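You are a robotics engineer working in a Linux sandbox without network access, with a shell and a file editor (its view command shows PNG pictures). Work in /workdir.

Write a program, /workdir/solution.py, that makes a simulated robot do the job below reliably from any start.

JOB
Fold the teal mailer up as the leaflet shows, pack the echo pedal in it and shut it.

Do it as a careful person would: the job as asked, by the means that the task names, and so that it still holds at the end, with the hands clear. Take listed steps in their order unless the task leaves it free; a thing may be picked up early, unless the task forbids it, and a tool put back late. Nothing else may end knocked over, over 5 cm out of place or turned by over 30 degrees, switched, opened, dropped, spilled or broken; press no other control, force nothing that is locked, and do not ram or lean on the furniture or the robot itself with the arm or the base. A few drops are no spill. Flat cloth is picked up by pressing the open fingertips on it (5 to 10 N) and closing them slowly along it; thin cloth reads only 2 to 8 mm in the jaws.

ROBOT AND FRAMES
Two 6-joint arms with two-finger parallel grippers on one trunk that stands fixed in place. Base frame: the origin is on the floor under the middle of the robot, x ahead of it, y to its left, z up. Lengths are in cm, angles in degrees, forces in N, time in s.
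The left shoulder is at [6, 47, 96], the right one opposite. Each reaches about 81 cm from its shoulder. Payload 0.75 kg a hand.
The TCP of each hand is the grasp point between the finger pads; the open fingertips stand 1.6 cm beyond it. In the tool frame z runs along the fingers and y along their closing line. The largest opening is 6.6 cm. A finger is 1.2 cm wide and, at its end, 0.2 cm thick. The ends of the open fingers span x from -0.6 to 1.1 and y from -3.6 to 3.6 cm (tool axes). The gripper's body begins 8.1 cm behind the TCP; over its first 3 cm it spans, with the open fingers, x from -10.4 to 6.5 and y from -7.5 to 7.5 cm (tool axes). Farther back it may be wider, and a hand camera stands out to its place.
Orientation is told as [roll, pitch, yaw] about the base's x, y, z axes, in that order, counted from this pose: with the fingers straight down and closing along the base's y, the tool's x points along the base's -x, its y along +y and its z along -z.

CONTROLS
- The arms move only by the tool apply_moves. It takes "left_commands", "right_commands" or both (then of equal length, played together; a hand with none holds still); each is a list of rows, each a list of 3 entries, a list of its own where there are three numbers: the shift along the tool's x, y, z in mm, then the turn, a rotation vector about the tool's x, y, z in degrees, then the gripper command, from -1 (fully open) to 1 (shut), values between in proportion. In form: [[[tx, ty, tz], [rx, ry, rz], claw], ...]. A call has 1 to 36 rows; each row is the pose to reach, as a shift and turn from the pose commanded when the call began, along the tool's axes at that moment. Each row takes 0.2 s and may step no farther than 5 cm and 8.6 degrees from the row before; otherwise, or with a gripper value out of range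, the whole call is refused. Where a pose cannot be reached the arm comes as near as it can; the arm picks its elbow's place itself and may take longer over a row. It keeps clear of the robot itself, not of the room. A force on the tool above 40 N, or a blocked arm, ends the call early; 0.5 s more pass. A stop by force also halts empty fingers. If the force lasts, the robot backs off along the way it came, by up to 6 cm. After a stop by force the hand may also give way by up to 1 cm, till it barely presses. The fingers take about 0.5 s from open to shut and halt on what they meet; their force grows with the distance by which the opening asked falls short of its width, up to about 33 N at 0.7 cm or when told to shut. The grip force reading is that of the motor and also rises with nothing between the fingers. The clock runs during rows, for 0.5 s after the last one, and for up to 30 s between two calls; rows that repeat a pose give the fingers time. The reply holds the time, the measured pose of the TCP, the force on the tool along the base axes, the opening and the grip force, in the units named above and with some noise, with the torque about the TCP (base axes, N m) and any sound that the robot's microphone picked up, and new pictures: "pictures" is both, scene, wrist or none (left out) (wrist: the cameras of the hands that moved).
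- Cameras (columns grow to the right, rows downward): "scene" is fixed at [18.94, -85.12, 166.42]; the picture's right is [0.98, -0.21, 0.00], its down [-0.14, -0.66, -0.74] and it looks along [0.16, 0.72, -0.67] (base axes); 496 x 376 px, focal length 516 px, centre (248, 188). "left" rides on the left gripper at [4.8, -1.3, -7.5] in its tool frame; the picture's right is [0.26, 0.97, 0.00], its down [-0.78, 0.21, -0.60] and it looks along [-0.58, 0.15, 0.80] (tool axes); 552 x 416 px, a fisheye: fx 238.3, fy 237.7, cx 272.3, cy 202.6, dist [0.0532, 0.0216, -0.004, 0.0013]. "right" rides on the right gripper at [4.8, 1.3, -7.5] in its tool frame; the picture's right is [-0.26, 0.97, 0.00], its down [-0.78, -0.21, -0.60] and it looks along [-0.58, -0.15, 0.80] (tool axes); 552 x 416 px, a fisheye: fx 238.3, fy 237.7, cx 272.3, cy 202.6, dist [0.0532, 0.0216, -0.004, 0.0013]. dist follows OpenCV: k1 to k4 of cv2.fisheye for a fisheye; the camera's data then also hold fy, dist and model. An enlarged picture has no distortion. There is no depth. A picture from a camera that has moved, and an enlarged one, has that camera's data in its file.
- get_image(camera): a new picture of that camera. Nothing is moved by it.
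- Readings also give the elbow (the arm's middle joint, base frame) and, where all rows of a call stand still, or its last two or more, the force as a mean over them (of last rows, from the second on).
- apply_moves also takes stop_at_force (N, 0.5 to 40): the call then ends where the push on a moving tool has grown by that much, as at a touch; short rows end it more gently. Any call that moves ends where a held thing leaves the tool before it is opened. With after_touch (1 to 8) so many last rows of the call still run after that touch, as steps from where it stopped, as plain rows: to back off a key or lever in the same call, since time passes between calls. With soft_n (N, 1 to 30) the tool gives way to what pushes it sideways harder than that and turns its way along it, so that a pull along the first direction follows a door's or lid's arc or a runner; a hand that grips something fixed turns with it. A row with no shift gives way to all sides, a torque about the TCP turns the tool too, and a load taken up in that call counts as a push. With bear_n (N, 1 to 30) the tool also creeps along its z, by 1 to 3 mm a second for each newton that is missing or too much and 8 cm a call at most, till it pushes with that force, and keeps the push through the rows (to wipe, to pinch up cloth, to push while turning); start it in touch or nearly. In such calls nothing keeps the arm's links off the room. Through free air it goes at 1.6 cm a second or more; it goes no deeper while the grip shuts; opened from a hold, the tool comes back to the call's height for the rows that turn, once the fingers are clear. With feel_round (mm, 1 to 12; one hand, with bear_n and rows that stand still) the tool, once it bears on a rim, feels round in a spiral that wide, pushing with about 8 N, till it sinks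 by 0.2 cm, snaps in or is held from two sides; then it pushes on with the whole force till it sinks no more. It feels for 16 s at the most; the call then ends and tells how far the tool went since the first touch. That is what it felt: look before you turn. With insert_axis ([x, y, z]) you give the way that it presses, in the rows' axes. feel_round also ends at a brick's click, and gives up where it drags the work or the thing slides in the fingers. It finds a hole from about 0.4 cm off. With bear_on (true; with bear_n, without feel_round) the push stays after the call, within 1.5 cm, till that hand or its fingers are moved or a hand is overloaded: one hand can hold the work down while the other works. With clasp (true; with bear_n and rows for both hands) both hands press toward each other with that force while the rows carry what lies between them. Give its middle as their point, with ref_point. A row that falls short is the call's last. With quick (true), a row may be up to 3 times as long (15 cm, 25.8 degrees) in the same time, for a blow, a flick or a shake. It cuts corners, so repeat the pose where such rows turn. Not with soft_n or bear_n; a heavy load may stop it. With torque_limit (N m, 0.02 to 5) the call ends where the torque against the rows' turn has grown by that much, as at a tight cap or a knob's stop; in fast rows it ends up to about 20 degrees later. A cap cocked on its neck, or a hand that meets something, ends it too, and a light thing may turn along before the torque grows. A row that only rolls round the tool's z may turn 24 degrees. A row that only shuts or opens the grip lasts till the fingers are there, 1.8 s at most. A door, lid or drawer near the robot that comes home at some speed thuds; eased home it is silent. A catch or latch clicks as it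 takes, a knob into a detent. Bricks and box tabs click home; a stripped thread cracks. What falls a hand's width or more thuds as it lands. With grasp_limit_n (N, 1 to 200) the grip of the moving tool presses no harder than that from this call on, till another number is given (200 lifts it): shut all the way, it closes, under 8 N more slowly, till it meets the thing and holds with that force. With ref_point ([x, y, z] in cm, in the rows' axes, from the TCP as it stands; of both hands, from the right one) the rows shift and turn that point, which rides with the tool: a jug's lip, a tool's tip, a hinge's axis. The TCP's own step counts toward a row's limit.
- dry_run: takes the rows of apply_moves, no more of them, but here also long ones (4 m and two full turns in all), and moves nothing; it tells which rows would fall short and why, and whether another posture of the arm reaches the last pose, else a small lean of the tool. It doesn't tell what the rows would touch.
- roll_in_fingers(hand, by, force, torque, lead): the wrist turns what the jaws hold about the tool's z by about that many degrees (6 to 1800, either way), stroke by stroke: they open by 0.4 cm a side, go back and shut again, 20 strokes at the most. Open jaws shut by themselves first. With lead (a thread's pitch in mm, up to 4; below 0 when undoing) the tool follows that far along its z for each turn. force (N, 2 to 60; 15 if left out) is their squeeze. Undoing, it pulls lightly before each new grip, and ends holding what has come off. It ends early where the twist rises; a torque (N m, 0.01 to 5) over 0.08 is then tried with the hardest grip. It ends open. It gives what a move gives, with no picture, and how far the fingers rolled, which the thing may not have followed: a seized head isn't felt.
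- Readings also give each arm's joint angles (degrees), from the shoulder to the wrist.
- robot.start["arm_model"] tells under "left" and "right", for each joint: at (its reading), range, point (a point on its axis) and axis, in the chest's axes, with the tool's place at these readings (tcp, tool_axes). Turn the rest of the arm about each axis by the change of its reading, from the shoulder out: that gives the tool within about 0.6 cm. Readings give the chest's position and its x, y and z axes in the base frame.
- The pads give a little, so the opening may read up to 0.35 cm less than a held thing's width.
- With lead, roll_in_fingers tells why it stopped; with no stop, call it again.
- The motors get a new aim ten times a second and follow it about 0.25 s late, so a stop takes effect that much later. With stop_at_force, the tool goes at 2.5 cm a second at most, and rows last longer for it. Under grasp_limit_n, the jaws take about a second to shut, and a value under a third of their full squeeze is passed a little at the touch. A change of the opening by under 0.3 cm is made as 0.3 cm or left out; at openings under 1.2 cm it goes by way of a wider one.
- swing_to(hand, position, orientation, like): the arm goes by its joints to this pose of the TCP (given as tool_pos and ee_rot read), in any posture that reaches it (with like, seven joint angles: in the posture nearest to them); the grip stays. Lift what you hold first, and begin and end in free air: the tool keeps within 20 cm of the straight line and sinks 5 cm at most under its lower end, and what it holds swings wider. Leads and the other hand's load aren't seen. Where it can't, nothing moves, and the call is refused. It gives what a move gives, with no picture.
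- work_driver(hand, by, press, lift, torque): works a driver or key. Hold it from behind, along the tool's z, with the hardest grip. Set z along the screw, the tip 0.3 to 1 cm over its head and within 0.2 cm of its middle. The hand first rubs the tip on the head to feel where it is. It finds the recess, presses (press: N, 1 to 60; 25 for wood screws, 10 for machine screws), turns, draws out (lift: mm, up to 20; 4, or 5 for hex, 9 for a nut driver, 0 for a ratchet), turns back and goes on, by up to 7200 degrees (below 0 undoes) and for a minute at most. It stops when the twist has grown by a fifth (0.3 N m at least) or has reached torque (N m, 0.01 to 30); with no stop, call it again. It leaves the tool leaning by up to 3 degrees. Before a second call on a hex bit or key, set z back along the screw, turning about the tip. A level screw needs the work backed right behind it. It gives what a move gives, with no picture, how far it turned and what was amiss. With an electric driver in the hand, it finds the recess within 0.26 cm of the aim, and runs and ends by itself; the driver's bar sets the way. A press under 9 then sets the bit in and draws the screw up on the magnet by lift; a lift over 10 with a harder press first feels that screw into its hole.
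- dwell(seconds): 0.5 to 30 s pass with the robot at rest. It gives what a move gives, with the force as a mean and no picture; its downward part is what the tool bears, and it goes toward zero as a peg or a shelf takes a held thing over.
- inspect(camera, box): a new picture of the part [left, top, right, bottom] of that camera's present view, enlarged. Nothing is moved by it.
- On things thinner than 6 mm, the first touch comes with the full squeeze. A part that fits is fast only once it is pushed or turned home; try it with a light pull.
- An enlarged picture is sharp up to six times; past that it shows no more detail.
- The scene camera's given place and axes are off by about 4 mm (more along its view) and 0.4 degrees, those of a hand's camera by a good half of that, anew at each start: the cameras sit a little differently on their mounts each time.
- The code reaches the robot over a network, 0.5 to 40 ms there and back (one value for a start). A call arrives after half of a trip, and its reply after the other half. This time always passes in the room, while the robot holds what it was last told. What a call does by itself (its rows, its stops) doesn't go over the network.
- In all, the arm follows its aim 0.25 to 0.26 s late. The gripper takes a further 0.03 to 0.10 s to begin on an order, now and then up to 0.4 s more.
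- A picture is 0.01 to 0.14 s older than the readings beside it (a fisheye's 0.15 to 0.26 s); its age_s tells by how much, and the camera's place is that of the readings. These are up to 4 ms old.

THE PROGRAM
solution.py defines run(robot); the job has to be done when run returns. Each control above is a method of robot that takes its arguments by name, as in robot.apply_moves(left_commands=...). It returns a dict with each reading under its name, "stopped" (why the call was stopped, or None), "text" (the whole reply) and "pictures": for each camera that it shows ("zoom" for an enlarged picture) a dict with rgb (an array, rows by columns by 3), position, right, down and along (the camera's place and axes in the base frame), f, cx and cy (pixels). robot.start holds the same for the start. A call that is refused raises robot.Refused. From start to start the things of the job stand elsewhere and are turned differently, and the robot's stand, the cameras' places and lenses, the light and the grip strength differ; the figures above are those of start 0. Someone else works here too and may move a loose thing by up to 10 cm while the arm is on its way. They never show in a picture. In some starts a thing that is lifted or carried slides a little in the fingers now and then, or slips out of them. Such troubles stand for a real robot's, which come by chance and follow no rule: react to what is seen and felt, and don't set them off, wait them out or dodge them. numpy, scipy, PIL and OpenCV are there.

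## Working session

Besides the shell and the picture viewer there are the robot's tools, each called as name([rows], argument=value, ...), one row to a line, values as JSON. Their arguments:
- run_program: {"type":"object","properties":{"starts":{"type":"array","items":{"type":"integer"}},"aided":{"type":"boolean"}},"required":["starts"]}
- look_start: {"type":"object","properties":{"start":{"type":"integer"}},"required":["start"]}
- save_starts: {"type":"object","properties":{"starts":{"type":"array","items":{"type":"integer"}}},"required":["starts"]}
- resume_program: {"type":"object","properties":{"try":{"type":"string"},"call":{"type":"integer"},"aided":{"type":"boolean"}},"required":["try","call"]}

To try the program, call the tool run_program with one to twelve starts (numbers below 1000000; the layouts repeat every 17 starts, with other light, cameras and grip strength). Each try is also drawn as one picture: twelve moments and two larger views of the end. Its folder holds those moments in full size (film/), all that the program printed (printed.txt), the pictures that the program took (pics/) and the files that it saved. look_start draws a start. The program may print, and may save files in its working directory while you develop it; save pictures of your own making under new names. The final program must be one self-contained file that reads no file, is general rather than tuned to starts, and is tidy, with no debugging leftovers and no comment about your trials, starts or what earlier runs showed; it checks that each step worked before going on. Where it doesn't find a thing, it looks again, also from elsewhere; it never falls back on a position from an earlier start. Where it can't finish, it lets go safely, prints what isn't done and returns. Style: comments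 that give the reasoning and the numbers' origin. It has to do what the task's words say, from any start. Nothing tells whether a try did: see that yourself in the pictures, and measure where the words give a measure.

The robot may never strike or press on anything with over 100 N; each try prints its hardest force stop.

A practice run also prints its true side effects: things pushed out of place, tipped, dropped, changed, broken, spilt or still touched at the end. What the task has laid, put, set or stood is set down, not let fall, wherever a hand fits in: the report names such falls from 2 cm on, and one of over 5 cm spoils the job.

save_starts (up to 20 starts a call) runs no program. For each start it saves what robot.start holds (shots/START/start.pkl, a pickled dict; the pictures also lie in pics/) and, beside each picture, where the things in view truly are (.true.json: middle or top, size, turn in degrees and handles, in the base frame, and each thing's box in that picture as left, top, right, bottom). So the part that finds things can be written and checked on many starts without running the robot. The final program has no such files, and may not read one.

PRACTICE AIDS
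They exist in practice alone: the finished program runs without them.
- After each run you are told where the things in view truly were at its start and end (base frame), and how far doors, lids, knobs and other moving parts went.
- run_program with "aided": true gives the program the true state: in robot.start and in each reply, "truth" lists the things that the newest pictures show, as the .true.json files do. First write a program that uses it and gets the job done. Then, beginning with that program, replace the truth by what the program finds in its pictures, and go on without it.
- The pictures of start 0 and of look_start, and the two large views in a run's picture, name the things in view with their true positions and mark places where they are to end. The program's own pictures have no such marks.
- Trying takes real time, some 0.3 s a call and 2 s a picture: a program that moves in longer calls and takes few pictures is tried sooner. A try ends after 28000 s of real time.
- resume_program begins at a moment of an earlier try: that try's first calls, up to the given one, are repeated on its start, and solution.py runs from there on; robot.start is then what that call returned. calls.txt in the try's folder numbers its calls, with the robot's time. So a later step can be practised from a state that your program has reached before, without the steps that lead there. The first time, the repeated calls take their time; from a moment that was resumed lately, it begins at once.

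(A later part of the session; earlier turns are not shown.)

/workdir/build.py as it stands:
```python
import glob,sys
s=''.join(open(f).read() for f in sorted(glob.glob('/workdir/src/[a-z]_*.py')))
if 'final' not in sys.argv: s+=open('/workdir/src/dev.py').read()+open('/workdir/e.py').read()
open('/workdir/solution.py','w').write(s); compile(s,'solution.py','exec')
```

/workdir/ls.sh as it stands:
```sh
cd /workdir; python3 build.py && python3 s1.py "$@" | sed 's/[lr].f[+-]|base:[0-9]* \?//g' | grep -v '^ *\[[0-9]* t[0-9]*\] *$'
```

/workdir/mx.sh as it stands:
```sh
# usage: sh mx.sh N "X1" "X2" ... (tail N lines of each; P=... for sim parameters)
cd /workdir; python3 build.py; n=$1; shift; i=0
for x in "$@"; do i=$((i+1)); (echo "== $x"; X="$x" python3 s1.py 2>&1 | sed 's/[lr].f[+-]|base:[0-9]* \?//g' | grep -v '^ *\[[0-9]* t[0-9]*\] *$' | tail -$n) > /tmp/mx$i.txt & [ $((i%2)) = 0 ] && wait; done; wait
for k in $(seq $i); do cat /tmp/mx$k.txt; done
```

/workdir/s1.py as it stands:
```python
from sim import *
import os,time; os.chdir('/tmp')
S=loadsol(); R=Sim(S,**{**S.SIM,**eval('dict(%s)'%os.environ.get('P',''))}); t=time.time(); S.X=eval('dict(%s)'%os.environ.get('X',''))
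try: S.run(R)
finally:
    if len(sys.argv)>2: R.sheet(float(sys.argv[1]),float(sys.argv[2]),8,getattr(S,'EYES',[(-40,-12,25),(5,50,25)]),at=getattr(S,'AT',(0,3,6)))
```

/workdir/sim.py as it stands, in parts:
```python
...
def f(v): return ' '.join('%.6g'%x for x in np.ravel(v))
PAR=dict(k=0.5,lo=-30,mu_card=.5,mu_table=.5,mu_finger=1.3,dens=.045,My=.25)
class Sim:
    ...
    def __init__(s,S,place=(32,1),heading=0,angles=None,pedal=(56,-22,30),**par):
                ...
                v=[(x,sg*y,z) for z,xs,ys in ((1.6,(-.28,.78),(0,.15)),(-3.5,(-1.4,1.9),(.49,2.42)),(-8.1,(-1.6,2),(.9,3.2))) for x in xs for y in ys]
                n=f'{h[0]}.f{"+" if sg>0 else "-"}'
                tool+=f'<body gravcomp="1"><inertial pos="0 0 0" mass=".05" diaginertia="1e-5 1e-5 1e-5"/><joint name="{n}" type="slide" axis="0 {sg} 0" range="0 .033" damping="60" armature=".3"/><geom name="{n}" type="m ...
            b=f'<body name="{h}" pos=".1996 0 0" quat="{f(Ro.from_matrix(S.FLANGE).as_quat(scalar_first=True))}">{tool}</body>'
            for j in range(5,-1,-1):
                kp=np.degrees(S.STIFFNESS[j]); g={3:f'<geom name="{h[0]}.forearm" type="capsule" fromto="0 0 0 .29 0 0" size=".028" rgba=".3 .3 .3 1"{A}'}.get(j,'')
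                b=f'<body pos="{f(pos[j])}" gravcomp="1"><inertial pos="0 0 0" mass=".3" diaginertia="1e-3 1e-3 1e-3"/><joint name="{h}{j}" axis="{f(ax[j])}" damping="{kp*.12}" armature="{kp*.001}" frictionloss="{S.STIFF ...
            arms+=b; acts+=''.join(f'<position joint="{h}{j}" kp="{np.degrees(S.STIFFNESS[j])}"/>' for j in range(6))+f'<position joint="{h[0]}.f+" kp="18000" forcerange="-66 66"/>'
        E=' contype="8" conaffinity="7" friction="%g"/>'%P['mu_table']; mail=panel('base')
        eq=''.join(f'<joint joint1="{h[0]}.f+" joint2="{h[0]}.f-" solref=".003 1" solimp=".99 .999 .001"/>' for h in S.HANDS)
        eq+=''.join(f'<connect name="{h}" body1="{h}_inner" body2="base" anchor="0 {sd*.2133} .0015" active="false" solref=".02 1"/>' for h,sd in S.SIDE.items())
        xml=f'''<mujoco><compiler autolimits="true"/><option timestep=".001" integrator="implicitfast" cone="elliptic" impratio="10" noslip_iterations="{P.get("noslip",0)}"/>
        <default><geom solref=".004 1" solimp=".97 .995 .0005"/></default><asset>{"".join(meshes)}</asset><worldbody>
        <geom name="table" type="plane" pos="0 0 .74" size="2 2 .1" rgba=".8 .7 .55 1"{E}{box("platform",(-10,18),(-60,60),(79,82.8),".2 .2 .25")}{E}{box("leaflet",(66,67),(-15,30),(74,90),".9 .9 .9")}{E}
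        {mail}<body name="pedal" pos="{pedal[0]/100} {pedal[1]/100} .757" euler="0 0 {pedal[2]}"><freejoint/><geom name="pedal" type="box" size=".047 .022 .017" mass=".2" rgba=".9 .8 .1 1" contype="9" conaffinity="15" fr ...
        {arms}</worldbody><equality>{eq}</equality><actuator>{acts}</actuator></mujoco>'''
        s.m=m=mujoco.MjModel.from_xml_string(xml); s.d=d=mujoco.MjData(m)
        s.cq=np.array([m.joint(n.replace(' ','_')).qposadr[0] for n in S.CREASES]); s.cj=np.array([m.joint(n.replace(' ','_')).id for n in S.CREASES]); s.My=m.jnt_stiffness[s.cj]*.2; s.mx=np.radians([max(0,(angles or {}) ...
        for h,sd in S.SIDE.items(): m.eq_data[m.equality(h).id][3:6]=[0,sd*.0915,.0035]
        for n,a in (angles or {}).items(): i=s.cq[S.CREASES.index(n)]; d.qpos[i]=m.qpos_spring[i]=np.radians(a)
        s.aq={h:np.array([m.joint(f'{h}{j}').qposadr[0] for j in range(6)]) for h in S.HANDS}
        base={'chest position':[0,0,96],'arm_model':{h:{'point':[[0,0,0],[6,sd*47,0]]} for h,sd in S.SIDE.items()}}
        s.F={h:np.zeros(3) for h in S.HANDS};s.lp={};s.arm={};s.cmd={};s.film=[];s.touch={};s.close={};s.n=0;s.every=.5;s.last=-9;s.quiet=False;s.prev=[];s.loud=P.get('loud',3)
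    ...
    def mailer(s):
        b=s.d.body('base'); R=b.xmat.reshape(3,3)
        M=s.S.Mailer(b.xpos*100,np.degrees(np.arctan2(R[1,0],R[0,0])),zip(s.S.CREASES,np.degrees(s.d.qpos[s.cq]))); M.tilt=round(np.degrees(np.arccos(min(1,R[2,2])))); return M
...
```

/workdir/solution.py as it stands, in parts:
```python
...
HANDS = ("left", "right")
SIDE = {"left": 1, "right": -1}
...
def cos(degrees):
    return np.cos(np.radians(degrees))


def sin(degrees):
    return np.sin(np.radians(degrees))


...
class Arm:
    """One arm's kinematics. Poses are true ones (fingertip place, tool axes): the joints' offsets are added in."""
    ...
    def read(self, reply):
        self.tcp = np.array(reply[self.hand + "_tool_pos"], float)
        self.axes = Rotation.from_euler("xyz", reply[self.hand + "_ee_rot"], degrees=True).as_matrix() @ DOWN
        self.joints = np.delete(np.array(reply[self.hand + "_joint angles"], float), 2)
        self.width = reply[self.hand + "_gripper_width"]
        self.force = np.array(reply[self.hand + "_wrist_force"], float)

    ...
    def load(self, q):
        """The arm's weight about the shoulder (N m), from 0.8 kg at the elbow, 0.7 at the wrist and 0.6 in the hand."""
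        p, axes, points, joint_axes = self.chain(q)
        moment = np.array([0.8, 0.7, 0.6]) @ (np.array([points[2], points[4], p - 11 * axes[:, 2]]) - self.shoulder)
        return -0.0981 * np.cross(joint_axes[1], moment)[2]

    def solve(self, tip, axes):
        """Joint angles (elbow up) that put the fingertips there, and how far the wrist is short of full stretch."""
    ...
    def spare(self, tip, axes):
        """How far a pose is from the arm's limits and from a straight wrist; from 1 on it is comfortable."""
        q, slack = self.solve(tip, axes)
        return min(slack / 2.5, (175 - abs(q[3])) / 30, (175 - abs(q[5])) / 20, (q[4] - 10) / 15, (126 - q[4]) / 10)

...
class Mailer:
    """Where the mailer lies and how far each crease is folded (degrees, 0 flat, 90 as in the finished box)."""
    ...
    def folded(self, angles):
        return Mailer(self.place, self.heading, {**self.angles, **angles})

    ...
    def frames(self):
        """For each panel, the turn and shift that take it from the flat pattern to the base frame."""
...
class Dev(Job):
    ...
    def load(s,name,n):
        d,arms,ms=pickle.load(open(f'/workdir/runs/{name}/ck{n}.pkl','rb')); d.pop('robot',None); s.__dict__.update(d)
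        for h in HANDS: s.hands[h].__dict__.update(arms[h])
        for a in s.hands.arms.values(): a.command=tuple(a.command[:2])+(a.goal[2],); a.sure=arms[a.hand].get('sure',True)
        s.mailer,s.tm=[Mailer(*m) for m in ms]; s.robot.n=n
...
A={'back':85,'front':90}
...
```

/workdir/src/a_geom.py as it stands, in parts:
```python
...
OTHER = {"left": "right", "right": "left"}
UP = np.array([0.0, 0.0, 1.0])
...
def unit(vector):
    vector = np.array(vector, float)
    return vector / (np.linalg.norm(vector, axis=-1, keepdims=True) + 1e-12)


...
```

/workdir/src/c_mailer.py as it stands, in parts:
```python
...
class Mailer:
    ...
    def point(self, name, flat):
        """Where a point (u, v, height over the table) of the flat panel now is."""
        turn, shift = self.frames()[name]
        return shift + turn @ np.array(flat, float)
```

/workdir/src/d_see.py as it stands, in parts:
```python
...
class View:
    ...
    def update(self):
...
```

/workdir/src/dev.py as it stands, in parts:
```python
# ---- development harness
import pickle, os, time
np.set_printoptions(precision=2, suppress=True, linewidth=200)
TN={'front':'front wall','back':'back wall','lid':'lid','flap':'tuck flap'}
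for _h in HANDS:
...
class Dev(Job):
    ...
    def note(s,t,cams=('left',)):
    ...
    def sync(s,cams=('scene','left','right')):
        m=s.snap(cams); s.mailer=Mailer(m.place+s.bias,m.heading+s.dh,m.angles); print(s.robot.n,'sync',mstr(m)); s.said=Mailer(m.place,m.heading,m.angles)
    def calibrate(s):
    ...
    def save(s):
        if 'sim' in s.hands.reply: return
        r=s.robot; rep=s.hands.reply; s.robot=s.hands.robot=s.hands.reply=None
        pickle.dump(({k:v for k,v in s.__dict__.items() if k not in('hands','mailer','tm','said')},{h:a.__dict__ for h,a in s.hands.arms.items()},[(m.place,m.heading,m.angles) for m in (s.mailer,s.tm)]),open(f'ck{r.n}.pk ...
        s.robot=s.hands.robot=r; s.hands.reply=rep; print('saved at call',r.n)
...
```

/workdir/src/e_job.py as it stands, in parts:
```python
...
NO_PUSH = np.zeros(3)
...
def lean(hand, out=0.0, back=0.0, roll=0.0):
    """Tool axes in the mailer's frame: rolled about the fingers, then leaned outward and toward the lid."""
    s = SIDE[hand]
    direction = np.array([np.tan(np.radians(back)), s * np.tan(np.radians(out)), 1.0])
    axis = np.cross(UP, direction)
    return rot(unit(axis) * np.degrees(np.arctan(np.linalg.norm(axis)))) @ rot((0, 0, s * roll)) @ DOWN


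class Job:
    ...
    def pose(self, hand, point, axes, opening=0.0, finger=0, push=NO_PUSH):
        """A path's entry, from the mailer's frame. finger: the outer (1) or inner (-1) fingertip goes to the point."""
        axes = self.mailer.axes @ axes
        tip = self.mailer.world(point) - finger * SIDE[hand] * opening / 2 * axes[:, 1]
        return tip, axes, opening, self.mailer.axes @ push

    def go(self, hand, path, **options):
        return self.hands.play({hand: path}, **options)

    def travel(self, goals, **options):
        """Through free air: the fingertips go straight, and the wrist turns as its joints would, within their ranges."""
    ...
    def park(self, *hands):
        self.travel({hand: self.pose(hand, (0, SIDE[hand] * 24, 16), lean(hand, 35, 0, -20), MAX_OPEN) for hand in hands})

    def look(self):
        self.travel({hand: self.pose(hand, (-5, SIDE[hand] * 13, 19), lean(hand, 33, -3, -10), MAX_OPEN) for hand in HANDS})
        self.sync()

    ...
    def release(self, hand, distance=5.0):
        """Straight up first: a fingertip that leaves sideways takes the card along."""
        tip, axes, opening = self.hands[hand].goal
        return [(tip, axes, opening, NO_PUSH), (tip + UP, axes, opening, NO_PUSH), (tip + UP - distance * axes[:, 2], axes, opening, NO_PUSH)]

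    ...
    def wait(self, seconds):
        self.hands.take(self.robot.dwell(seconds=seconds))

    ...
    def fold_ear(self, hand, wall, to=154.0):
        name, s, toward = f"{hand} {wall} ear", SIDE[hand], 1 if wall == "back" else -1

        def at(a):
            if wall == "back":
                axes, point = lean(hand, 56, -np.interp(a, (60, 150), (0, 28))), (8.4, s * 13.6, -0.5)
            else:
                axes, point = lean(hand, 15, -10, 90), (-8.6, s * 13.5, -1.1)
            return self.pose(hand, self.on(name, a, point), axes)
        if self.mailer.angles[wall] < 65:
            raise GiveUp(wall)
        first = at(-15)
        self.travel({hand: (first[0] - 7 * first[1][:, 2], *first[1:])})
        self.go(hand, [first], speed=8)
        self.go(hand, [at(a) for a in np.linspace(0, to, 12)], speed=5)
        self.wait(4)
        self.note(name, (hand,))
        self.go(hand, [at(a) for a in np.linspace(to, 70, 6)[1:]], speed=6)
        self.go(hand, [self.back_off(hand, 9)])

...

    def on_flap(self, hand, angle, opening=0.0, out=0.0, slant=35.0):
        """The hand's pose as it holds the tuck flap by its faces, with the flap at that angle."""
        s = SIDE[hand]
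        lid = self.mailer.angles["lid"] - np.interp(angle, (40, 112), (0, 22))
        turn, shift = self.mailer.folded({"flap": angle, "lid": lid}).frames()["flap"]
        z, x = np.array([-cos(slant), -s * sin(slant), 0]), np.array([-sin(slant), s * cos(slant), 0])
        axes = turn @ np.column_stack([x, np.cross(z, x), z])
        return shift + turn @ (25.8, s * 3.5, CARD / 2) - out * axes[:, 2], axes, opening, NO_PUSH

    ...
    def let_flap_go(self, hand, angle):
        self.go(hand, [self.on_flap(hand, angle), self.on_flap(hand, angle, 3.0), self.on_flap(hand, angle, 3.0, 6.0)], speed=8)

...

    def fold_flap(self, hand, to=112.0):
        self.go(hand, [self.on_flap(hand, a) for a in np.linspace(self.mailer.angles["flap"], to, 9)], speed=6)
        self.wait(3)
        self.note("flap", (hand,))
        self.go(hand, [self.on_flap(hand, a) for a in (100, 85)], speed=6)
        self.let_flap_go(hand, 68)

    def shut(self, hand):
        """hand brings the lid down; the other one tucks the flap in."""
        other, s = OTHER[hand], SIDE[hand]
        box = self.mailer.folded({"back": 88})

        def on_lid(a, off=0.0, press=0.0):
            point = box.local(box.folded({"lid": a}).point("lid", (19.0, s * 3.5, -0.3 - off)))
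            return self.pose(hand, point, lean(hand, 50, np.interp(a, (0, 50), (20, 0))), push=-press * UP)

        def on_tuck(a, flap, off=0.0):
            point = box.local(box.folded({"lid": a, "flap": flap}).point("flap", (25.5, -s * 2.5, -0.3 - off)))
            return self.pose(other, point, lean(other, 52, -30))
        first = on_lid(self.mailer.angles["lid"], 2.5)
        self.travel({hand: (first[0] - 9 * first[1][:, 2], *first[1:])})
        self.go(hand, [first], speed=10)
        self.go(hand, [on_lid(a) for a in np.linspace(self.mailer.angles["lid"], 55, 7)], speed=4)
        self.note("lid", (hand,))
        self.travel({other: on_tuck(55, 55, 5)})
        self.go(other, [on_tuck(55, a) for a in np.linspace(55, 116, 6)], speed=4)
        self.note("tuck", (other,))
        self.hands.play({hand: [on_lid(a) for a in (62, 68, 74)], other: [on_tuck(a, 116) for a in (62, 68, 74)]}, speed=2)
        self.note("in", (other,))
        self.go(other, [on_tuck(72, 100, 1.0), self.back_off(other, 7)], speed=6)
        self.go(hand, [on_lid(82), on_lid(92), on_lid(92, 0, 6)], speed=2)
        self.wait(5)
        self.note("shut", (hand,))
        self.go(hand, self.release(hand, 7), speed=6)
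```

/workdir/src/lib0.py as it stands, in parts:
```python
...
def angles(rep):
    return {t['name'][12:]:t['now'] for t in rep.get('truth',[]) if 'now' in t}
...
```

```bash
cd /workdir; cat > q2.py <<'E'
import pickle,numpy as np
exec(open('solution.py').read())
st=pickle.load(open('shots/7/start.pkl','rb')); A={h:Arm(h,st) for h in HANDS}
M=Mailer([39.5,2.5,74],0).folded({'back':85})
for h in HANDS:
  s=SIDE[h]
  for slant in (5,15,55,65,75,85):
    for flip in (1,-1):
        out=[]
        for a in (0,30,60,90,112):
            turn,shift=M.folded({'flap':a,'lid':-np.interp(a,(40,112),(0,22))}).frames()['flap']
            z,x=np.array([-cos(slant),-s*sin(slant),0]),flip*np.array([-sin(slant),s*cos(slant),0])
            axes=turn@np.column_stack([x,np.cross(z,x),z]); p=shift+turn@(25.8,s*5.5,.15)
            q=A[h].solve(p,axes)[0]; out.append(f'{A[h].spare(p,axes):.1f}{q[3:].round().astype(int)}')
        print(h,slant,flip,*out)
E
python3 q2.py
```

```text
left 5 1 0.2[  7 102 -47] 3.2[-19  58 -33] 2.2[-59  43   3] 2.6[-97  51  40] 2.0[-115   65   55]
left 5 -1 0.3[  7 100 132] 1.4[-19  57 147] -0.1[ -59   43 -176] 1.8[ -98   51 -140] 2.0[-115   65 -124]
left 15 1 1.2[ 15  86 -52] 2.4[-10  45 -40] 1.3[-64  29   8] 2.1[-113   43   52] 1.5[-129   61   65]
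left 15 -1 1.3[ 15  85 128] 1.8[-10  45 139] 0.2[ -65   29 -172] 2.0[-114   43 -127] 1.5[-130   61 -114]
left 55 1 3.2[ 63  58 -93] 1.6[  84   35 -137] 0.6[127  32 164] 0.8[151  46 123] 0.6[158  60 105]
left 55 -1 3.2[63 57 86] 1.7[84 35 42] 1.5[126  32 -16] 0.8[150  46 -56] 0.6[157  60 -75]
left 65 1 3.2[  78   59 -107] 1.2[  96   45 -151] 0.4[120  45 166] 1.3[135  54 133] 1.1[141  63 114]
left 65 -1 3.2[78 59 72] 2.4[96 46 29] 1.9[119  46 -14] 1.4[134  54 -46] 1.2[140  63 -66]
left 75 1 2.8[  91   63 -119] 0.8[ 103   57 -159] 0.4[114  58 168] 1.7[122  62 141] 1.6[126  67 122]
left 75 -1 2.8[91 63 60] 2.4[103  57  21] 2.0[114  58 -12] 1.8[121  62 -39] 1.7[125  67 -57]
left 85 1 2.3[ 102   70 -129] 0.6[ 107   69 -164] 0.3[110  69 169] 1.4[112  71 146] 2.1[113  72 130]
left 85 -1 2.4[102  70  51] 2.3[107  69  16] 2.2[110  69 -11] 2.1[112  71 -33] 2.1[112  72 -49]
right 5 1 -1.1[  7 103 -44] 2.2[-19  65 -32] 2.6[-55  49  -1] 2.8[-90  53  32] 2.2[-109   64   47]
right 5 -1 -1.0[  7 103 136] 1.3[-19  64 148] -0.2[-55  48 180] 1.4[ -91   53 -147] 2.2[-110   64 -132]
right 15 1 -0.1[ 14  97 -45] 2.7[-12  51 -37] 1.6[-59  34   3] 2.2[-105   43   44] 1.7[-123   59   58]
right 15 -1 0.1[ 15  97 135] 1.6[-12  50 143] -0.1[ -59   34 -176] 2.0[-106   43 -135] 1.7[-124   59 -122]
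right 55 1 3.0[ 62  55 -87] 1.4[  81   30 -130] 0.6[131  26 164] 0.6[158  41 121] 0.4[164  54 103]
right 55 -1 3.0[62 55 92] 1.4[82 31 49] 1.1[130  27 -16] 0.6[157  41 -58] 0.4[163  54 -76]
right 65 1 3.0[  78   55 -102] 1.4[  97   41 -147] 0.4[123  40 167] 1.2[140  48 133] 1.0[146  57 114]
right 65 -1 3.0[78 55 77] 2.1[98 41 32] 1.7[123  40 -13] 1.2[139  49 -46] 1.0[145  57 -66]
right 75 1 2.8[  92   59 -116] 0.9[ 105   52 -156] 0.3[118  53 169] 1.6[126  57 142] 1.5[130  62 123]
right 75 -1 2.7[93 59 64] 2.3[106  52  23] 1.9[118  53 -11] 1.6[126  57 -38] 1.5[129  62 -56]
right 85 1 2.3[ 105   65 -126] 0.7[ 110   64 -162] 0.2[114  64 171] 1.3[116  66 148] 1.9[117  67 132]
right 85 -1 2.3[105  65  53] 2.2[110  64  18] 2.1[113  64  -9] 2.0[115  66 -31] 2.0[116  67 -47]
```

```bash
cd /workdir; python3 - <<'E'
s=open('src/e_job.py').read()
s=s.replace('opening=0.0, out=0.0, slant=35.0):','opening=0.0, out=0.0, slant=75.0):')
s=s.replace('np.array([-sin(slant), s * cos(slant), 0])\n        axes = turn @ np.column_stack([x, np.cross(z, x), z])\n        return shift + turn @ (25.8, s * 3.5,','np.array([sin(slant), -s * cos(slant), 0])\n        axes = turn @ np.column_stack([x, np.cross(z, x), z])\n        return shift + turn @ (25.7, s * 5.3,')
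open('src/e_job.py','w').write(s)
E
time sh ls.sh 2>&1 | tail -19
```

```text
   [11 t28] pedal|base:10
11 down tab[9.16 0.11] w4.39 g0
13 sync [39.50 2.80 h-1.5] front88 back84 l.O90 l.W88 l.I92 l.fe89 l.be89 r.O90 r.W88 r.I92 r.fe89 r.be89
[-0.59 -0.08  1.99]
   [15 t42] r.f+|flap:28 r.f-|flap:28
20 left wing l.wg161 tab[9.17 0.11] w-0.15 g0
24 sync [39.54 2.74 h-0.9] front89 back85 l.O89 l.W88 l.I92 l.fe89 l.be89 l.wg103 r.O89 r.W88 r.I92 r.fe90 r.be89
   [26 t67] l.f-|flap:28 l.f+|flap:28
31 right wing r.wg158 tab[9.17 0.11] w-0.15 g0
   [34 t84] l.f+|Lwing:9
35 flap [41.3 2.5 h-2] TILT24 lid23 flap92 r.wg100 tab[9.09 0.12] w0.22 g0
38 sync [40.96 2.53 h-2.3] front90 back84 lid5 flap57 l.O89 l.W87 l.I92 l.fe89 l.be90 l.wg104 r.O89 r.W87 r.I92 r.fe89 r.be90 r.wg100
42 lid back91 lid49 tab[9.11 0.12] w-0.15 g0
   [43 t105] l LIMIT slack26 q[120.  20. -60.]
44 tuck back83 lid60 flap107 tab[9.11 0.12] w-0.15 g0
45 in lid79 l.wg102 tab[9.09 0.12] w-0.15 g0
   [47 t116] r.f+|lid:3 r.f-|lid:4 base|flap:4
48 shut front84 back89 lid93 flap86 r.wg98 tab[9.09 0.12] w-0.15 g0
50 sync [41.04 2.48 h-2.4] front84 back89 lid93 flap87 l.O89 l.W87 l.I92 l.fe89 l.be90 l.wg101 r.O89 r.W87 r.I92 r.fe89 r.be90 r.wg98
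real	0m35.496s
user	0m35.509s
sys	0m0.151s
```

```bash
cd /workdir; python3 - <<'E'
s=open('src/e_job.py').read()
s=s.replace('opening=0.0, out=0.0, slant=75.0):','opening=0.0, out=0.0):')
s=s.replace('''        s = SIDE[hand]
        lid = self''','''        s, slant = SIDE[hand], 15 if hand == "left" else 40
        lid = self''')
s=s.replace('np.array([sin(slant), -s * cos(slant), 0])\n        axes = turn @ np.column_stack([x, np.cross(z, x), z])\n        return shift + turn @ (25.7, s * 5.3,','np.array([-sin(slant), s * cos(slant), 0])\n        axes = turn @ np.column_stack([x, np.cross(z, x), z])\n        return shift + turn @ (25.8, s * 3.0,')
open('src/e_job.py','w').write(s)
E
time sh ls.sh 2>&1 | tail -16
```

```text
   [15 t41] r.f+|flap:28 r.f-|flap:28
20 left wing l.wg161 tab[9.17 0.11] w-0.15 g0
24 sync [39.44 2.79 h-1.2] front89 back84 l.O90 l.W88 l.I92 l.fe90 l.be90 l.wg103 r.O90 r.W88 r.I92 r.fe89 r.be90
   [25 t62] l LIMIT slack0 q[ 20. 100. -50.]
   [26 t65] l.f+|flap:28 l.f-|flap:28
31 right wing r.wg161 tab[9.17 0.11] w-0.15 g0
35 flap [39.6 2.9 h-2] lid-20 flap108 l.wg101 r.wg102 tab[9.15 0.11] w0.23 g0
38 sync [39.65 2.89 h-1.9] front90 back84 lid-9 flap70 l.O89 l.W88 l.I92 l.fe90 l.be89 l.wg100 r.O89 r.W88 r.I92 r.fe89 r.be89 r.wg102
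42 lid back91 lid49 tab[9.15 0.11] w-0.15 g0
   [43 t104] l LIMIT slack27 q[120.  20. -70.]
   [44 t107] l LIMIT slack27 q[130.  20. -70.]
44 tuck back84 lid60 flap107 tab[9.15 0.11] w-0.15 g0
45 in lid79 tab[9.14 0.11] w-0.15 g0
   [47 t115] r.f-|lid:3 base|flap:4
48 shut front84 back89 lid93 flap87 r.wg100 tab[9.13 0.11] w-0.15 g0
50 sync [39.69 2.86 h-2.0] front84 back90 lid92 flap87 l.O89 l.W88 l.I92 l.fe90 l.be89 l.wg99 r.O89 r.W88 r.I92 r.fe90 r.be89 r.wg100
real	0m34.747s
user	0m34.712s
sys	0m0.146s
```

```bash
cd /workdir; sed -i 's/15 if hand == "left" else 40/21 if hand == "left" else 40/; s/lean(other, 52, -30))/lean(other, 60, -35))/' src/e_job.py; sh ls.sh 2>&1 | tail -16
```

```text
11 down tab[9.16 0.11] w4.39 g0
13 sync [39.50 2.80 h-1.5] front88 back84 l.O90 l.W88 l.I92 l.fe89 l.be89 r.O90 r.W88 r.I92 r.fe89 r.be89
[-0.59 -0.08  1.99]
   [15 t41] r.f+|flap:28 r.f-|flap:28
20 left wing l.wg161 tab[9.17 0.11] w-0.15 g0
24 sync [39.44 2.79 h-1.2] front89 back84 l.O90 l.W88 l.I92 l.fe90 l.be90 l.wg103 r.O90 r.W88 r.I92 r.fe89 r.be90
   [26 t65] l.f+|flap:28 l.f-|flap:28
31 right wing r.wg161 tab[9.17 0.11] w-0.15 g0
35 flap [39.6 3.0 h-3] lid-21 flap109 l.wg101 r.wg103 tab[9.15 0.11] w0.22 g0
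38 sync [39.71 2.99 h-2.4] front90 back86 lid-11 flap70 l.O89 l.W88 l.I92 l.fe90 l.be89 l.wg100 r.O89 r.W88 r.I92 r.fe89 r.be89 r.wg102
42 lid back91 lid49 tab[9.15 0.11] w-0.15 g0
44 tuck back84 lid60 flap107 tab[9.15 0.11] w-0.15 g0
45 in lid79 tab[9.14 0.11] w-0.15 g0
   [47 t115] r.f-|lid:3 base|flap:4
48 shut front84 back90 lid92 flap87 r.wg100 tab[9.13 0.11] w-0.15 g0
50 sync [39.73 2.97 h-2.5] front84 back90 lid92 flap87 l.O89 l.W88 l.I92 l.fe90 l.be90 l.wg99 r.O89 r.W88 r.I92 r.fe90 r.be89 r.wg100
```

resume_program(try="034_start10", call=230, aided=true)

```text
start 10: the program ran to its end; ended at 554 s after 67 calls; force stops 0; side effects: none; picture: runs/035_start10/film.png
truly, at the start (base frame, cm): teal mailer middle [31.6, -4.0, 74.1], turned -71.0 degrees; echo pedal middle [60.5, -25.0, 76.1], turned 32.0 degrees; teal mailer inside top [32.0, -3.9, 74.3], turned -71.0 degrees; teal mailer left back ear middle [35.7, 10.2, 74.1], turned to 0.0 degrees (shut 90.0, open 0.0); teal mailer left outer wall middle [27.5, 7.9, 74.1], turned to -0.0 degrees (shut 90.0, open 0.0); teal mailer left wall top middle [26.5, 10.8, 74.1], turned to 0.0 degrees (shut 90.0, open 0.0); teal mailer left inner wall middle [25.5, 13.7, 74.1], turned to 0.0 degrees (shut 90.0, open 0.0); teal mailer left lid wing middle [44.4, 11.8, 74.1], turned to 0.0 degrees (shut 90.0, open 0.0); teal mailer back wall middle [39.8, -1.2, 74.1], turned to -0.0 degrees (shut 90.0, open 0.0); teal mailer lid middle [47.8, 1.6, 74.1], turned to -0.0 degrees (shut 90.0, open 0.0); teal mailer left front ear middle [19.6, 4.7, 74.1], turned to -0.0 degrees (shut 90.0, open 0.0); teal mailer right inner wall middle [37.7, -21.7, 74.1], turned to 0.0 degrees (shut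 90.0, open 0.0); teal mailer right wall top middle [36.7, -18.8, 74.1], turned to 0.0 degrees (shut 90.0, open 0.0); teal mailer front wall middle [23.4, -6.8, 74.1], turned to 0.0 degrees (shut 90.0, open 0.0); teal mailer right outer wall middle [35.7, -15.9, 74.1], turned to -0.0 degrees (shut 90.0, open 0.0); teal mailer right front ear middle [27.5, -18.2, 74.1], turned to -0.0 degrees (shut 90.0, open 0.0)
truly, at the end (base frame, cm): teal mailer middle [34.6, 4.3, 74.1], turned -121.0 degrees; echo pedal middle [34.3, 4.8, 76.4], turned 149.0 degrees; teal mailer inside top [35.0, 4.1, 74.3], turned -121.0 degrees; teal mailer right lid wing middle [34.2, -5.5, 85.6], turned to 89.6 degrees (shut 90.0, open 0.0); teal mailer left lid wing middle [43.1, 9.5, 85.6], turned to 88.7 degrees (shut 90.0, open 0.0); teal mailer tuck flap middle [39.0, 1.8, 92.6], turned to 55.0 degrees (shut 90.0, open 0.0); teal mailer left wall top middle [39.5, 12.5, 79.7], turned to 84.0 degrees (shut 90.0, open 0.0); teal mailer lid middle [40.3, 0.9, 85.4], turned to 1.5 degrees (shut 90.0, open 0.0); teal mailer left front ear middle [36.6, 14.2, 76.8], turned to 89.5 degrees (shut 90.0, open 0.0); teal mailer right wall top middle [29.8, -3.8, 79.7], turned to 88.8 degrees (shut 90.0, open 0.0); teal mailer left inner wall middle [39.3, 12.2, 77.0], turned to 95.2 degrees (shut 90.0, open 0.0); teal mailer left outer wall middle [39.7, 12.8, 76.9], turned to 89.5 degrees (shut 90.0, open 0.0); teal mailer right back ear middle [32.8, -5.6, 77.0], turned to 89.5 degrees (shut 90.0, open 0.0); teal mailer left back ear middle [42.5, 10.7, 77.0], turned to 89.5 degrees (shut 90.0, open 0.0); teal mailer right outer wall middle [29.6, -4.1, 76.9], turned to 89.5 degrees (shut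 90.0, open 0.0); teal mailer right inner wall middle [30.0, -3.5, 77.0], turned to 90.4 degrees (shut 90.0, open 0.0)
truly, parts that move: teal mailer left back ear turns from 90 (shut) to 0 (open) degrees: 0 at the start, 0 to 89.5 on the way, 89.5 at the end; teal mailer left outer wall turns from 90 (shut) to 0 (open) degrees: -0 at the start, -0 to 89.5 on the way, 89.5 at the end; teal mailer left wall top turns from 90 (shut) to 0 (open) degrees: 0 at the start, 0 to 84.1 on the way, 84 at the end; teal mailer left inner wall turns from 90 (shut) to 0 (open) degrees: 0 at the start, 0 to 95.2 on the way, 95.2 at the end; teal mailer left lid wing turns from 90 (shut) to 0 (open) degrees: 0 at the start, 0 to 156.1 on the way, 88.7 at the end; teal mailer back wall turns from 90 (shut) to 0 (open) degrees: -0 at the start, -0 to 85.5 on the way, 85.5 at the end; teal mailer lid turns from 90 (shut) to 0 (open) degrees: -0 at the start, -4.3 to 5.6 on the way, 1.5 at the end; teal mailer left front ear turns from 90 (shut) to 0 (open) degrees: -0 at the start, -0 to 89.5 on the way, 89.5 at the end
grasp 0.8889786984986494 (30, 0, 90)
width 4.36
239 down [39.6 2.8 h-1] front90 back85 l.O90 l.W84 l.I95 l.fe90 l.be90 r.O90 r.W89 r.I90 r.fe90 r.be90 tab[9.07 0.1 ] w4.36 g33.1
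244 sync [39.39 2.73 h-1.7] front88 back85 lid-2 l.O90 l.W84 l.I95 l.fe90? l.be90 l.wg1 r.O90 r.W89 r.I90 r.fe90? r.be90?
saved at call 244
252 left wing l.wg154 tab[9.08 0.16] w0.00 g25.1
259 sync [39.57 2.67 h-1.5] front88 back85 lid-2 flap1 l.O90 l.W84 l.I95 l.fe90? l.be90 l.wg89 r.O90 r.W89 r.I90 r.fe90? r.be90?
saved at call 259
267 right wing [40.0 2.8 h-1] r.wg155 tab[9.08 0.1 ] w0.00 g22.5
272 flap [42.1 2.3 h-1] TILT8 flap99 r.wg90 tab[9.08 0.16] w0.17 g33.2 l[0.1 0. 0.9]F[0 0 3]
278 sync [41.32 2.35 h-1.2] front88 back85 lid-1 flap56 l.O90 l.W84 l.I95 l.fe90? l.be90 l.wg89 r.O90 r.W89 r.I90 r.fe90? r.be90? r.wg90
saved at call 278
283 lid [35.9 3.5 h-26] lid5 tab[9.07 0.1 ] w0.00 g25.7
286 tuck tab[9.08 0.16] w0.00 g24.7
288 in [35.3 3.7 h-29] r.wg92 tab[9.08 0.16] w0.00 g26.3 r[ 0.4 -0.1 0.6]F[-4 -5 4]
292 shut [34.7 4.3 h-30] lid2 r.wg90 tab[9.07 0.1 ] w0.00 g25.4 r[-0.2 -0.6 -1. ]F[ 0 -1 -2]
297 sync [34.65 4.32 h-30.7] front89 back86 lid2 flap55 l.O90 l.W84 l.I95 l.fe90 l.be90 l.wg89 r.O90 r.W89 r.I90 r.fe90? r.be90 r.wg90
saved at call 297
```

View /workdir/runs/035_start10/film.png

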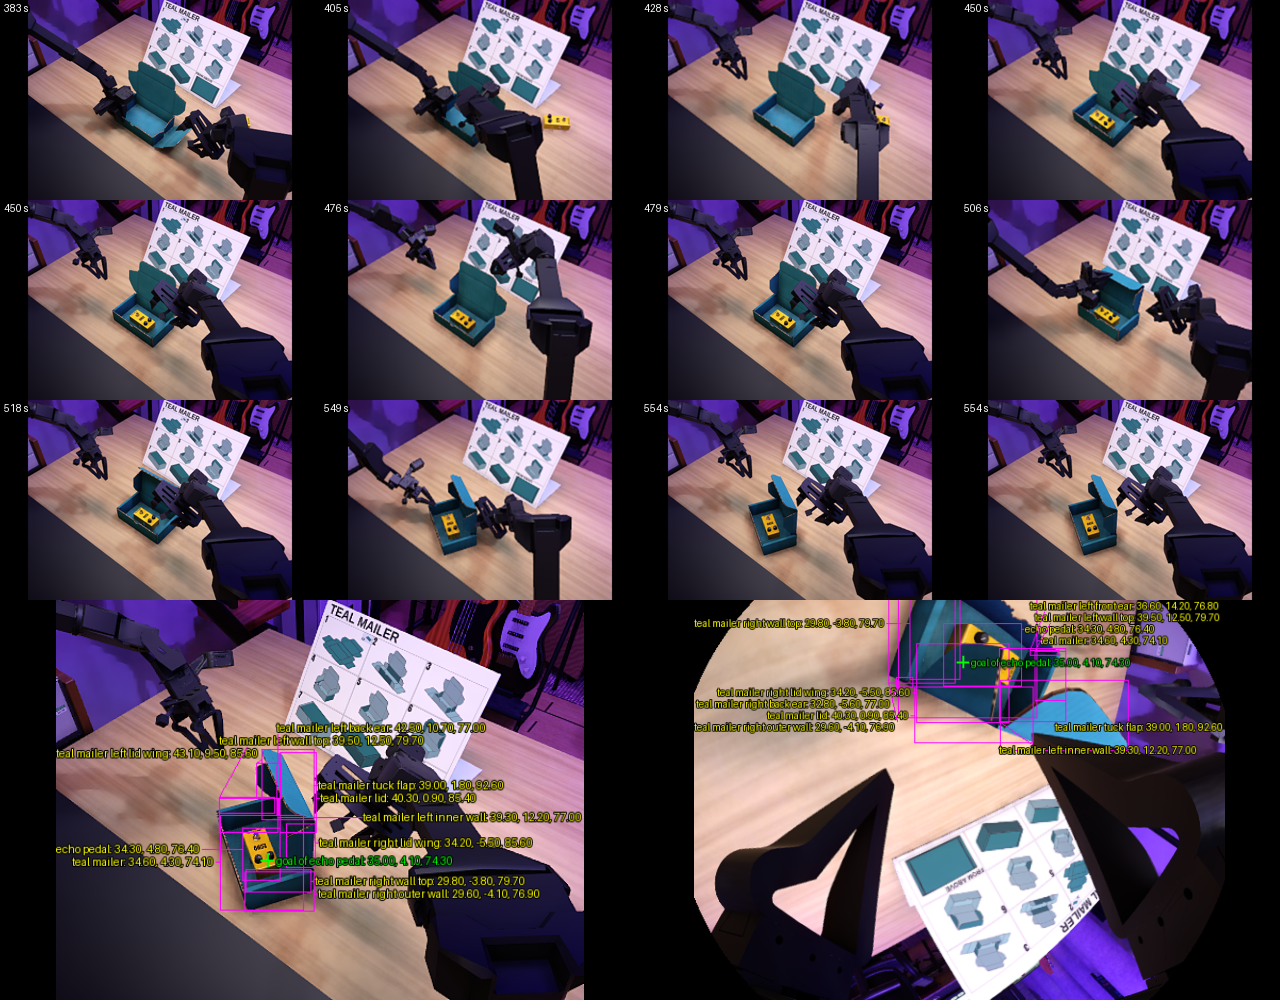

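```bash
cd /workdir
python3 - <<'E'
s=open('sim.py').read()
s=s.replace('''E=' contype="8" conaffinity="7" friction="%g"/>'%P['mu_table']''','''E=' contype="8" conaffinity="7" priority="1" friction="%g"/>'%P['mu_table']''')
s=s.replace('mass=".2" rgba=".9 .8 .1 1"','mass=".09" rgba=".9 .8 .1 1"').replace('mu_table=.5','mu_table=.4')
s=s.replace('{pedal[1]/100} .757"','{pedal[1]/100} .7602"')
open('sim.py','w').write(s)
s=open('src/e_job.py').read()
s=s.replace('''        lid = self.mailer.angles["lid"] - np.interp(angle, (40, 112), (0, 22))
        turn, shift = self.mailer.folded({"flap": angle, "lid": lid}).frames()["flap"]
''','''        turn, shift = self.mailer.folded({"flap": angle}).frames()["flap"]
''')
s=s.replace('def fold_flap(self, hand, to=112.0)','def fold_flap(self, hand, to=102.0)').replace('for a in (100, 85)], speed=6)\n        self.let_flap_go(hand, 68)','for a in (90, 75)], speed=6)\n        self.let_flap_go(hand, 58)')
i=s.index('    def shut(self, hand):')
s=s[:i]+'''    def on_corner(self, hand, lid, flap, apart=1.0, off=0.0, press=0.0):
        """The hand's pose with one fingertip on the lid and the other on the flap, at these angles."""
        s, slant = SIDE[hand], X.get('slant', 50.0)
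        box = self.mailer.folded({"back": 88, "lid": lid, "flap": flap})
        a, b = box.point("lid", (20.2, -s * X.get('pv', 2.0), 0)), box.point("flap", (25.6, -s * X.get('pv', 2.0), 0))
        y, side = unit(b - a), s * box.axes[:, 1]
        outward = np.cross(y, box.axes[:, 1]) * -1
        z = -cos(slant) * outward - sin(slant) * side
        y = y * s * X.get('flip', 1)
        b = a + apart * (b - a)
        return (a + b) / 2 + (0.4 + off) * outward, np.column_stack([np.cross(y, z), y, z]), np.linalg.norm(b - a), -press * UP

    def hold_corner(self, hand, height=0.0, press=0.0):
        return self.pose(hand, (X.get('hu', -5.0), SIDE[hand] * 9.5, 6.1 + height), lean(hand, 45, 0, -90), 0.8, push=-press * UP)

    def shut(self, hand):
        """One hand brings the lid down and tucks the flap in; the other one holds the box down."""
        other, s = OTHER[hand], SIDE[hand]
        lid = self.mailer.angles["lid"]
        pushing = lambda a, off=0.0: (self.on_corner(hand, a, 0, 0, off)[0], self.on_corner(hand, 50, 0)[1], 0.0, NO_PUSH)
        first = pushing(lid, 2.5)
        self.travel({hand: (first[0] + 7 * UP + 6 * s * self.mailer.axes[:, 1], *first[1:]), other: self.hold_corner(other, 4)})
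        self.go(other, [self.hold_corner(other, 0.8), self.hold_corner(other), self.hold_corner(other, 0, 10)], speed=4, rest=0)
        self.note("held", (other,))
        self.go(hand, [first], speed=10)
        self.go(hand, [pushing(a) for a in np.linspace(lid, 50, 7)], speed=4)
        self.note("lid", (other,))
        self.go(hand, [self.on_corner(hand, 52, a) for a in np.linspace(0, 113, 9)], speed=4)
        self.note("tuck", (other,))
        self.go(hand, [self.on_corner(hand, a, 113) for a in (60, 67, 73)], speed=2)
        self.note("in", (other,))
        self.go(hand, [self.on_corner(hand, *a) for a in ((75, 90), (77, 70), (80, 45), (82, 20))], speed=3)
        self.note("free", (other,))
        self.go(other, self.release(other, 6))
        self.go(hand, [self.on_corner(hand, 88, 0), self.on_corner(hand, 91, -10), self.on_corner(hand, 91, -10, press=5)], speed=2)
        self.wait(5)
        self.note("shut", (other,))
        self.go(hand, self.release(hand, 7), speed=6)
'''
open('src/e_job.py','w').write(s)
s=open('src/dev.py').read()
s=s.replace("import pickle, os, time\n","import pickle, os, time\nX={}\n")
open('src/dev.py','w').write(s)
E
cat > e.py <<'E'
A={'back':85,'front':90,'flap':56}
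for h in HANDS: A.update({h+' back ear':89.5,h+' front ear':89.5,h+' outer':89.5,h+' top':88,h+' inner':92,h+' wing':89})
SIM=dict(place=(41.3,2.3),heading=-1.5,angles=A,mu_card=.7,mu_finger=1.5,pedal=(41,2.3,90))
EYES=[(-5,-50,8),(-40,12,25)]; AT=(0,0,9)
def steps(J):
    if 'sim' in J.hands.reply: J.calibrate(); J.park(*HANDS); J.sync()
    else: J.load('035_start10',278)
    J.park(*HANDS); J.shut(X.get('h','left')); J.look(); J.save()
E
sh mx.sh 22 "flip=1" "flip=-1"
```

```text
== flip=1
3 sync [41.30 2.30 h-1.5] front90 back85 flap56 l.O90 l.W88 l.I92 l.fe90 l.be89 l.wg89 r.O90 r.W88 r.I92 r.fe90 r.be89 r.wg89
   [5 t12] l LIMIT slack0 q[ 60. 100. 140.]
6 held tab[9.16 0.11] w0.80 g0
   [7 t16] l LIMIT slack0 q[ 60. 100. 140.]
   [8 t20] l LIMIT slack0 q[ 60.  90. 130.]
8 lid back91 lid43 tab[9.16 0.1 ] w0.80 g0
9 tuck [42.1 1.3 h-16] back84 lid63 flap85 tab[9.15 0.1 ] w0.80 g0
   [10 t28] l.f+|flap:3
10 in [42.5 1.2 h-16] lid83 flap76 tab[9.15 0.1 ] w0.80 g0
11 free back91 lid79 flap70 tab[9.15 0.1 ] w0.80 g0
   [13 t35] l.f-|lid:6 front|flap:4
14 shut lid87 flap49 tab[9.15 0.1 ] w0.80 g0
16 sync [42.44 1.28 h-16.0] front91 back91 lid64 flap59 l.O89 l.W88 l.I92 l.fe89 l.be90 l.wg89 r.O91 r.W88 r.I92 r.fe90 r.be90 r.wg89
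== flip=-1
3 sync [41.30 2.30 h-1.5] front90 back85 flap56 l.O90 l.W88 l.I92 l.fe90 l.be89 l.wg89 r.O90 r.W88 r.I92 r.fe90 r.be89 r.wg89
   [5 t10] l LIMIT slack0 q[ 60. 100. -40.]
6 held tab[9.16 0.11] w0.80 g0
   [7 t14] l.cam|lid:4 l.cam~lid=-0.0 l.cam~flap=0.3 l.cam~Lwing=0.3 l LIMIT slack0 q[ 60. 100. -40.]
   [8 t19] r.f-|Rtop:6 l LIMIT slack0 q[ 60.  90. -40.]
8 lid [42.6 1.6 h-10] TILT1 back91 lid48 tab[9.21 0.09] w0.80 g0
   [9 t24] l.cam|flap:2
9 tuck [42.4 1.7 h-8] back87 lid59 flap83 tab[9.21 0.09] w0.80 g0
   [10 t27] l LIMIT slack21 q[ 130.   20. -180.]
10 in back91 lid84 flap55 tab[9.18 0.09] w0.80 g0
   [11 t29] l.rail|flap:3 l.rail~flap=-0.0 l LIMIT slack21 q[ 130.   20. -170.]
11 free [48.7 0.6 h-1] back84 lid56 tab[9.16 0.09] w0.80 g0
   [13 t33] l.rail|flap:1
14 shut [49.1 0.6 h-4] lid65 flap67 l[-0.3 0.3 -0.9]F[0 0 0] tab[9.16 0.09] w0.80 g0
16 sync [49.11 0.60 h-3.8] front91 back91 lid59 flap61 l.O90 l.W88 l.I92 l.fe89 l.be89 l.wg89 r.O90 r.W89 r.I92 r.fe90 r.be90 r.wg89
```

```bash
cd /workdir; python3 - <<'E'
s=open('src/e_job.py').read()
s=s.replace("-s * X.get('pv', 2.0)","s * X.get('pv', 3.5)")
i=s.index('    def hold_corner'); j=s.index('    def shut(')
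s=s[:i]+'''    def on_side(self, hand, v=0.0, height=0.0, press=0.0):
        """The hand's pose with the side wall's upper outer edge between its parted fingertips."""
        return self.pose(hand, (0.0, SIDE[hand] * (9.3 + v), 5.85 + height), lean(hand, 58), 1.4, -1, -press * UP)

    def hold_side(self, hand):
        self.travel({hand: self.on_side(hand, 4, 4)})
        self.go(hand, [self.on_side(hand, 1.5, 0.6)])
        self.go(hand, [self.on_side(hand, -0.3, 0.5), self.on_side(hand, -0.3), self.on_side(hand, -0.3, 0, 12)], speed=3, rest=0)

'''+s[j:]
s=s.replace('''*first[1:]), other: self.hold_corner(other, 4)})
        self.go(other, [self.hold_corner(other, 0.8), self.hold_corner(other), self.hold_corner(other, 0, 10)], speed=4, rest=0)
''','''*first[1:])})
        self.hold_side(other)
''')
open('src/e_job.py','w').write(s)
E
sh mx.sh 22 "flip=1" "flip=1,h='right'"
```

```text
== flip=1
3 sync [41.30 2.30 h-1.5] front90 back85 flap56 l.O90 l.W88 l.I92 l.fe90 l.be89 l.wg89 r.O90 r.W88 r.I92 r.fe90 r.be89 r.wg89
   [8 t17] r.f+|Rtop:11
8 held r.W95 r.I85 tab[9.22 0.01] w1.50 g0
10 lid back91 lid44 tab[9.21 0.02] w1.49 g0
11 tuck back85 lid56 flap105 tab[9.21 0.02] w1.49 g0
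12 in lid76 tab[9.21 0.02] w1.49 g0
13 free front85 lid83 flap90 tab[9.21 0.02] w1.50 g0
   [15 t38] l.f-|lid:3
16 shut back90 lid92 flap87 r.W93 r.fe91 tab[9.09 0.04] w1.40 g0
18 sync [41.40 2.50 h-1.5] front85 back90 lid92 flap87 l.O90 l.W88 l.I92 l.fe90 l.be90 l.wg89 r.O91 r.W93 r.I87 r.fe91 r.be90 r.wg89
== flip=1,h='right'
3 sync [41.30 2.30 h-1.5] front90 back85 flap56 l.O90 l.W88 l.I92 l.fe90 l.be89 l.wg89 r.O90 r.W88 r.I92 r.fe90 r.be89 r.wg89
   [8 t17] l.f-|Ltop:10
8 held l.W95 l.I85 tab[9.22 0.01] w1.50 g0
   [9 t19] r LIMIT slack0 q[ 60.  90. 140.]
10 lid back91 lid43 tab[9.21 0.01] w1.49 g0
11 tuck back85 lid56 flap104 tab[9.21 0.01] w1.49 g0
12 in lid76 tab[9.21 0.02] w1.49 g0
13 free front85 lid83 flap90 tab[9.21 0.02] w1.49 g0
   [15 t38] r.f+|lid:4 base|flap:3
16 shut back89 lid93 flap86 l.W93 l.fe91 tab[9.09 0.03] w1.40 g0
18 sync [41.38 2.12 h-1.6] front85 back90 lid92 flap87 l.O91 l.W93 l.I87 l.fe91 l.be90 l.wg89 r.O90 r.W88 r.I92 r.fe89 r.be89 r.wg89
```

```bash
cd /workdir; sed -i 's/np.linspace(0, 113, 9)/np.linspace(0, 119, 9)/; s/self.on_corner(hand, a, 113) for a in (60, 67, 73)/self.on_corner(hand, a, 119) for a in (60, 67, 73)/' src/e_job.py; sh mx.sh 8 "flip=1"
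```

```text
== flip=1
8 held r.W95 r.I85 tab[9.22 0.01] w1.50 g0
10 lid back91 lid44 tab[9.21 0.02] w1.49 g0
11 tuck back85 lid56 flap111 tab[9.21 0.02] w1.49 g0
12 in lid76 tab[9.21 0.02] w1.49 g0
13 free front85 back88 lid81 flap93 tab[9.21 0.02] w1.50 g0
   [15 t38] l.f-|lid:3
16 shut back91 lid91 flap89 r.W93 tab[9.09 0.04] w1.40 g0
18 sync [41.34 2.41 h-1.7] front85 back91 lid91 flap89 l.O90 l.W88 l.I92 l.fe90 l.be90 l.wg89 r.O90 r.W92 r.I87 r.fe91 r.be90 r.wg89
```

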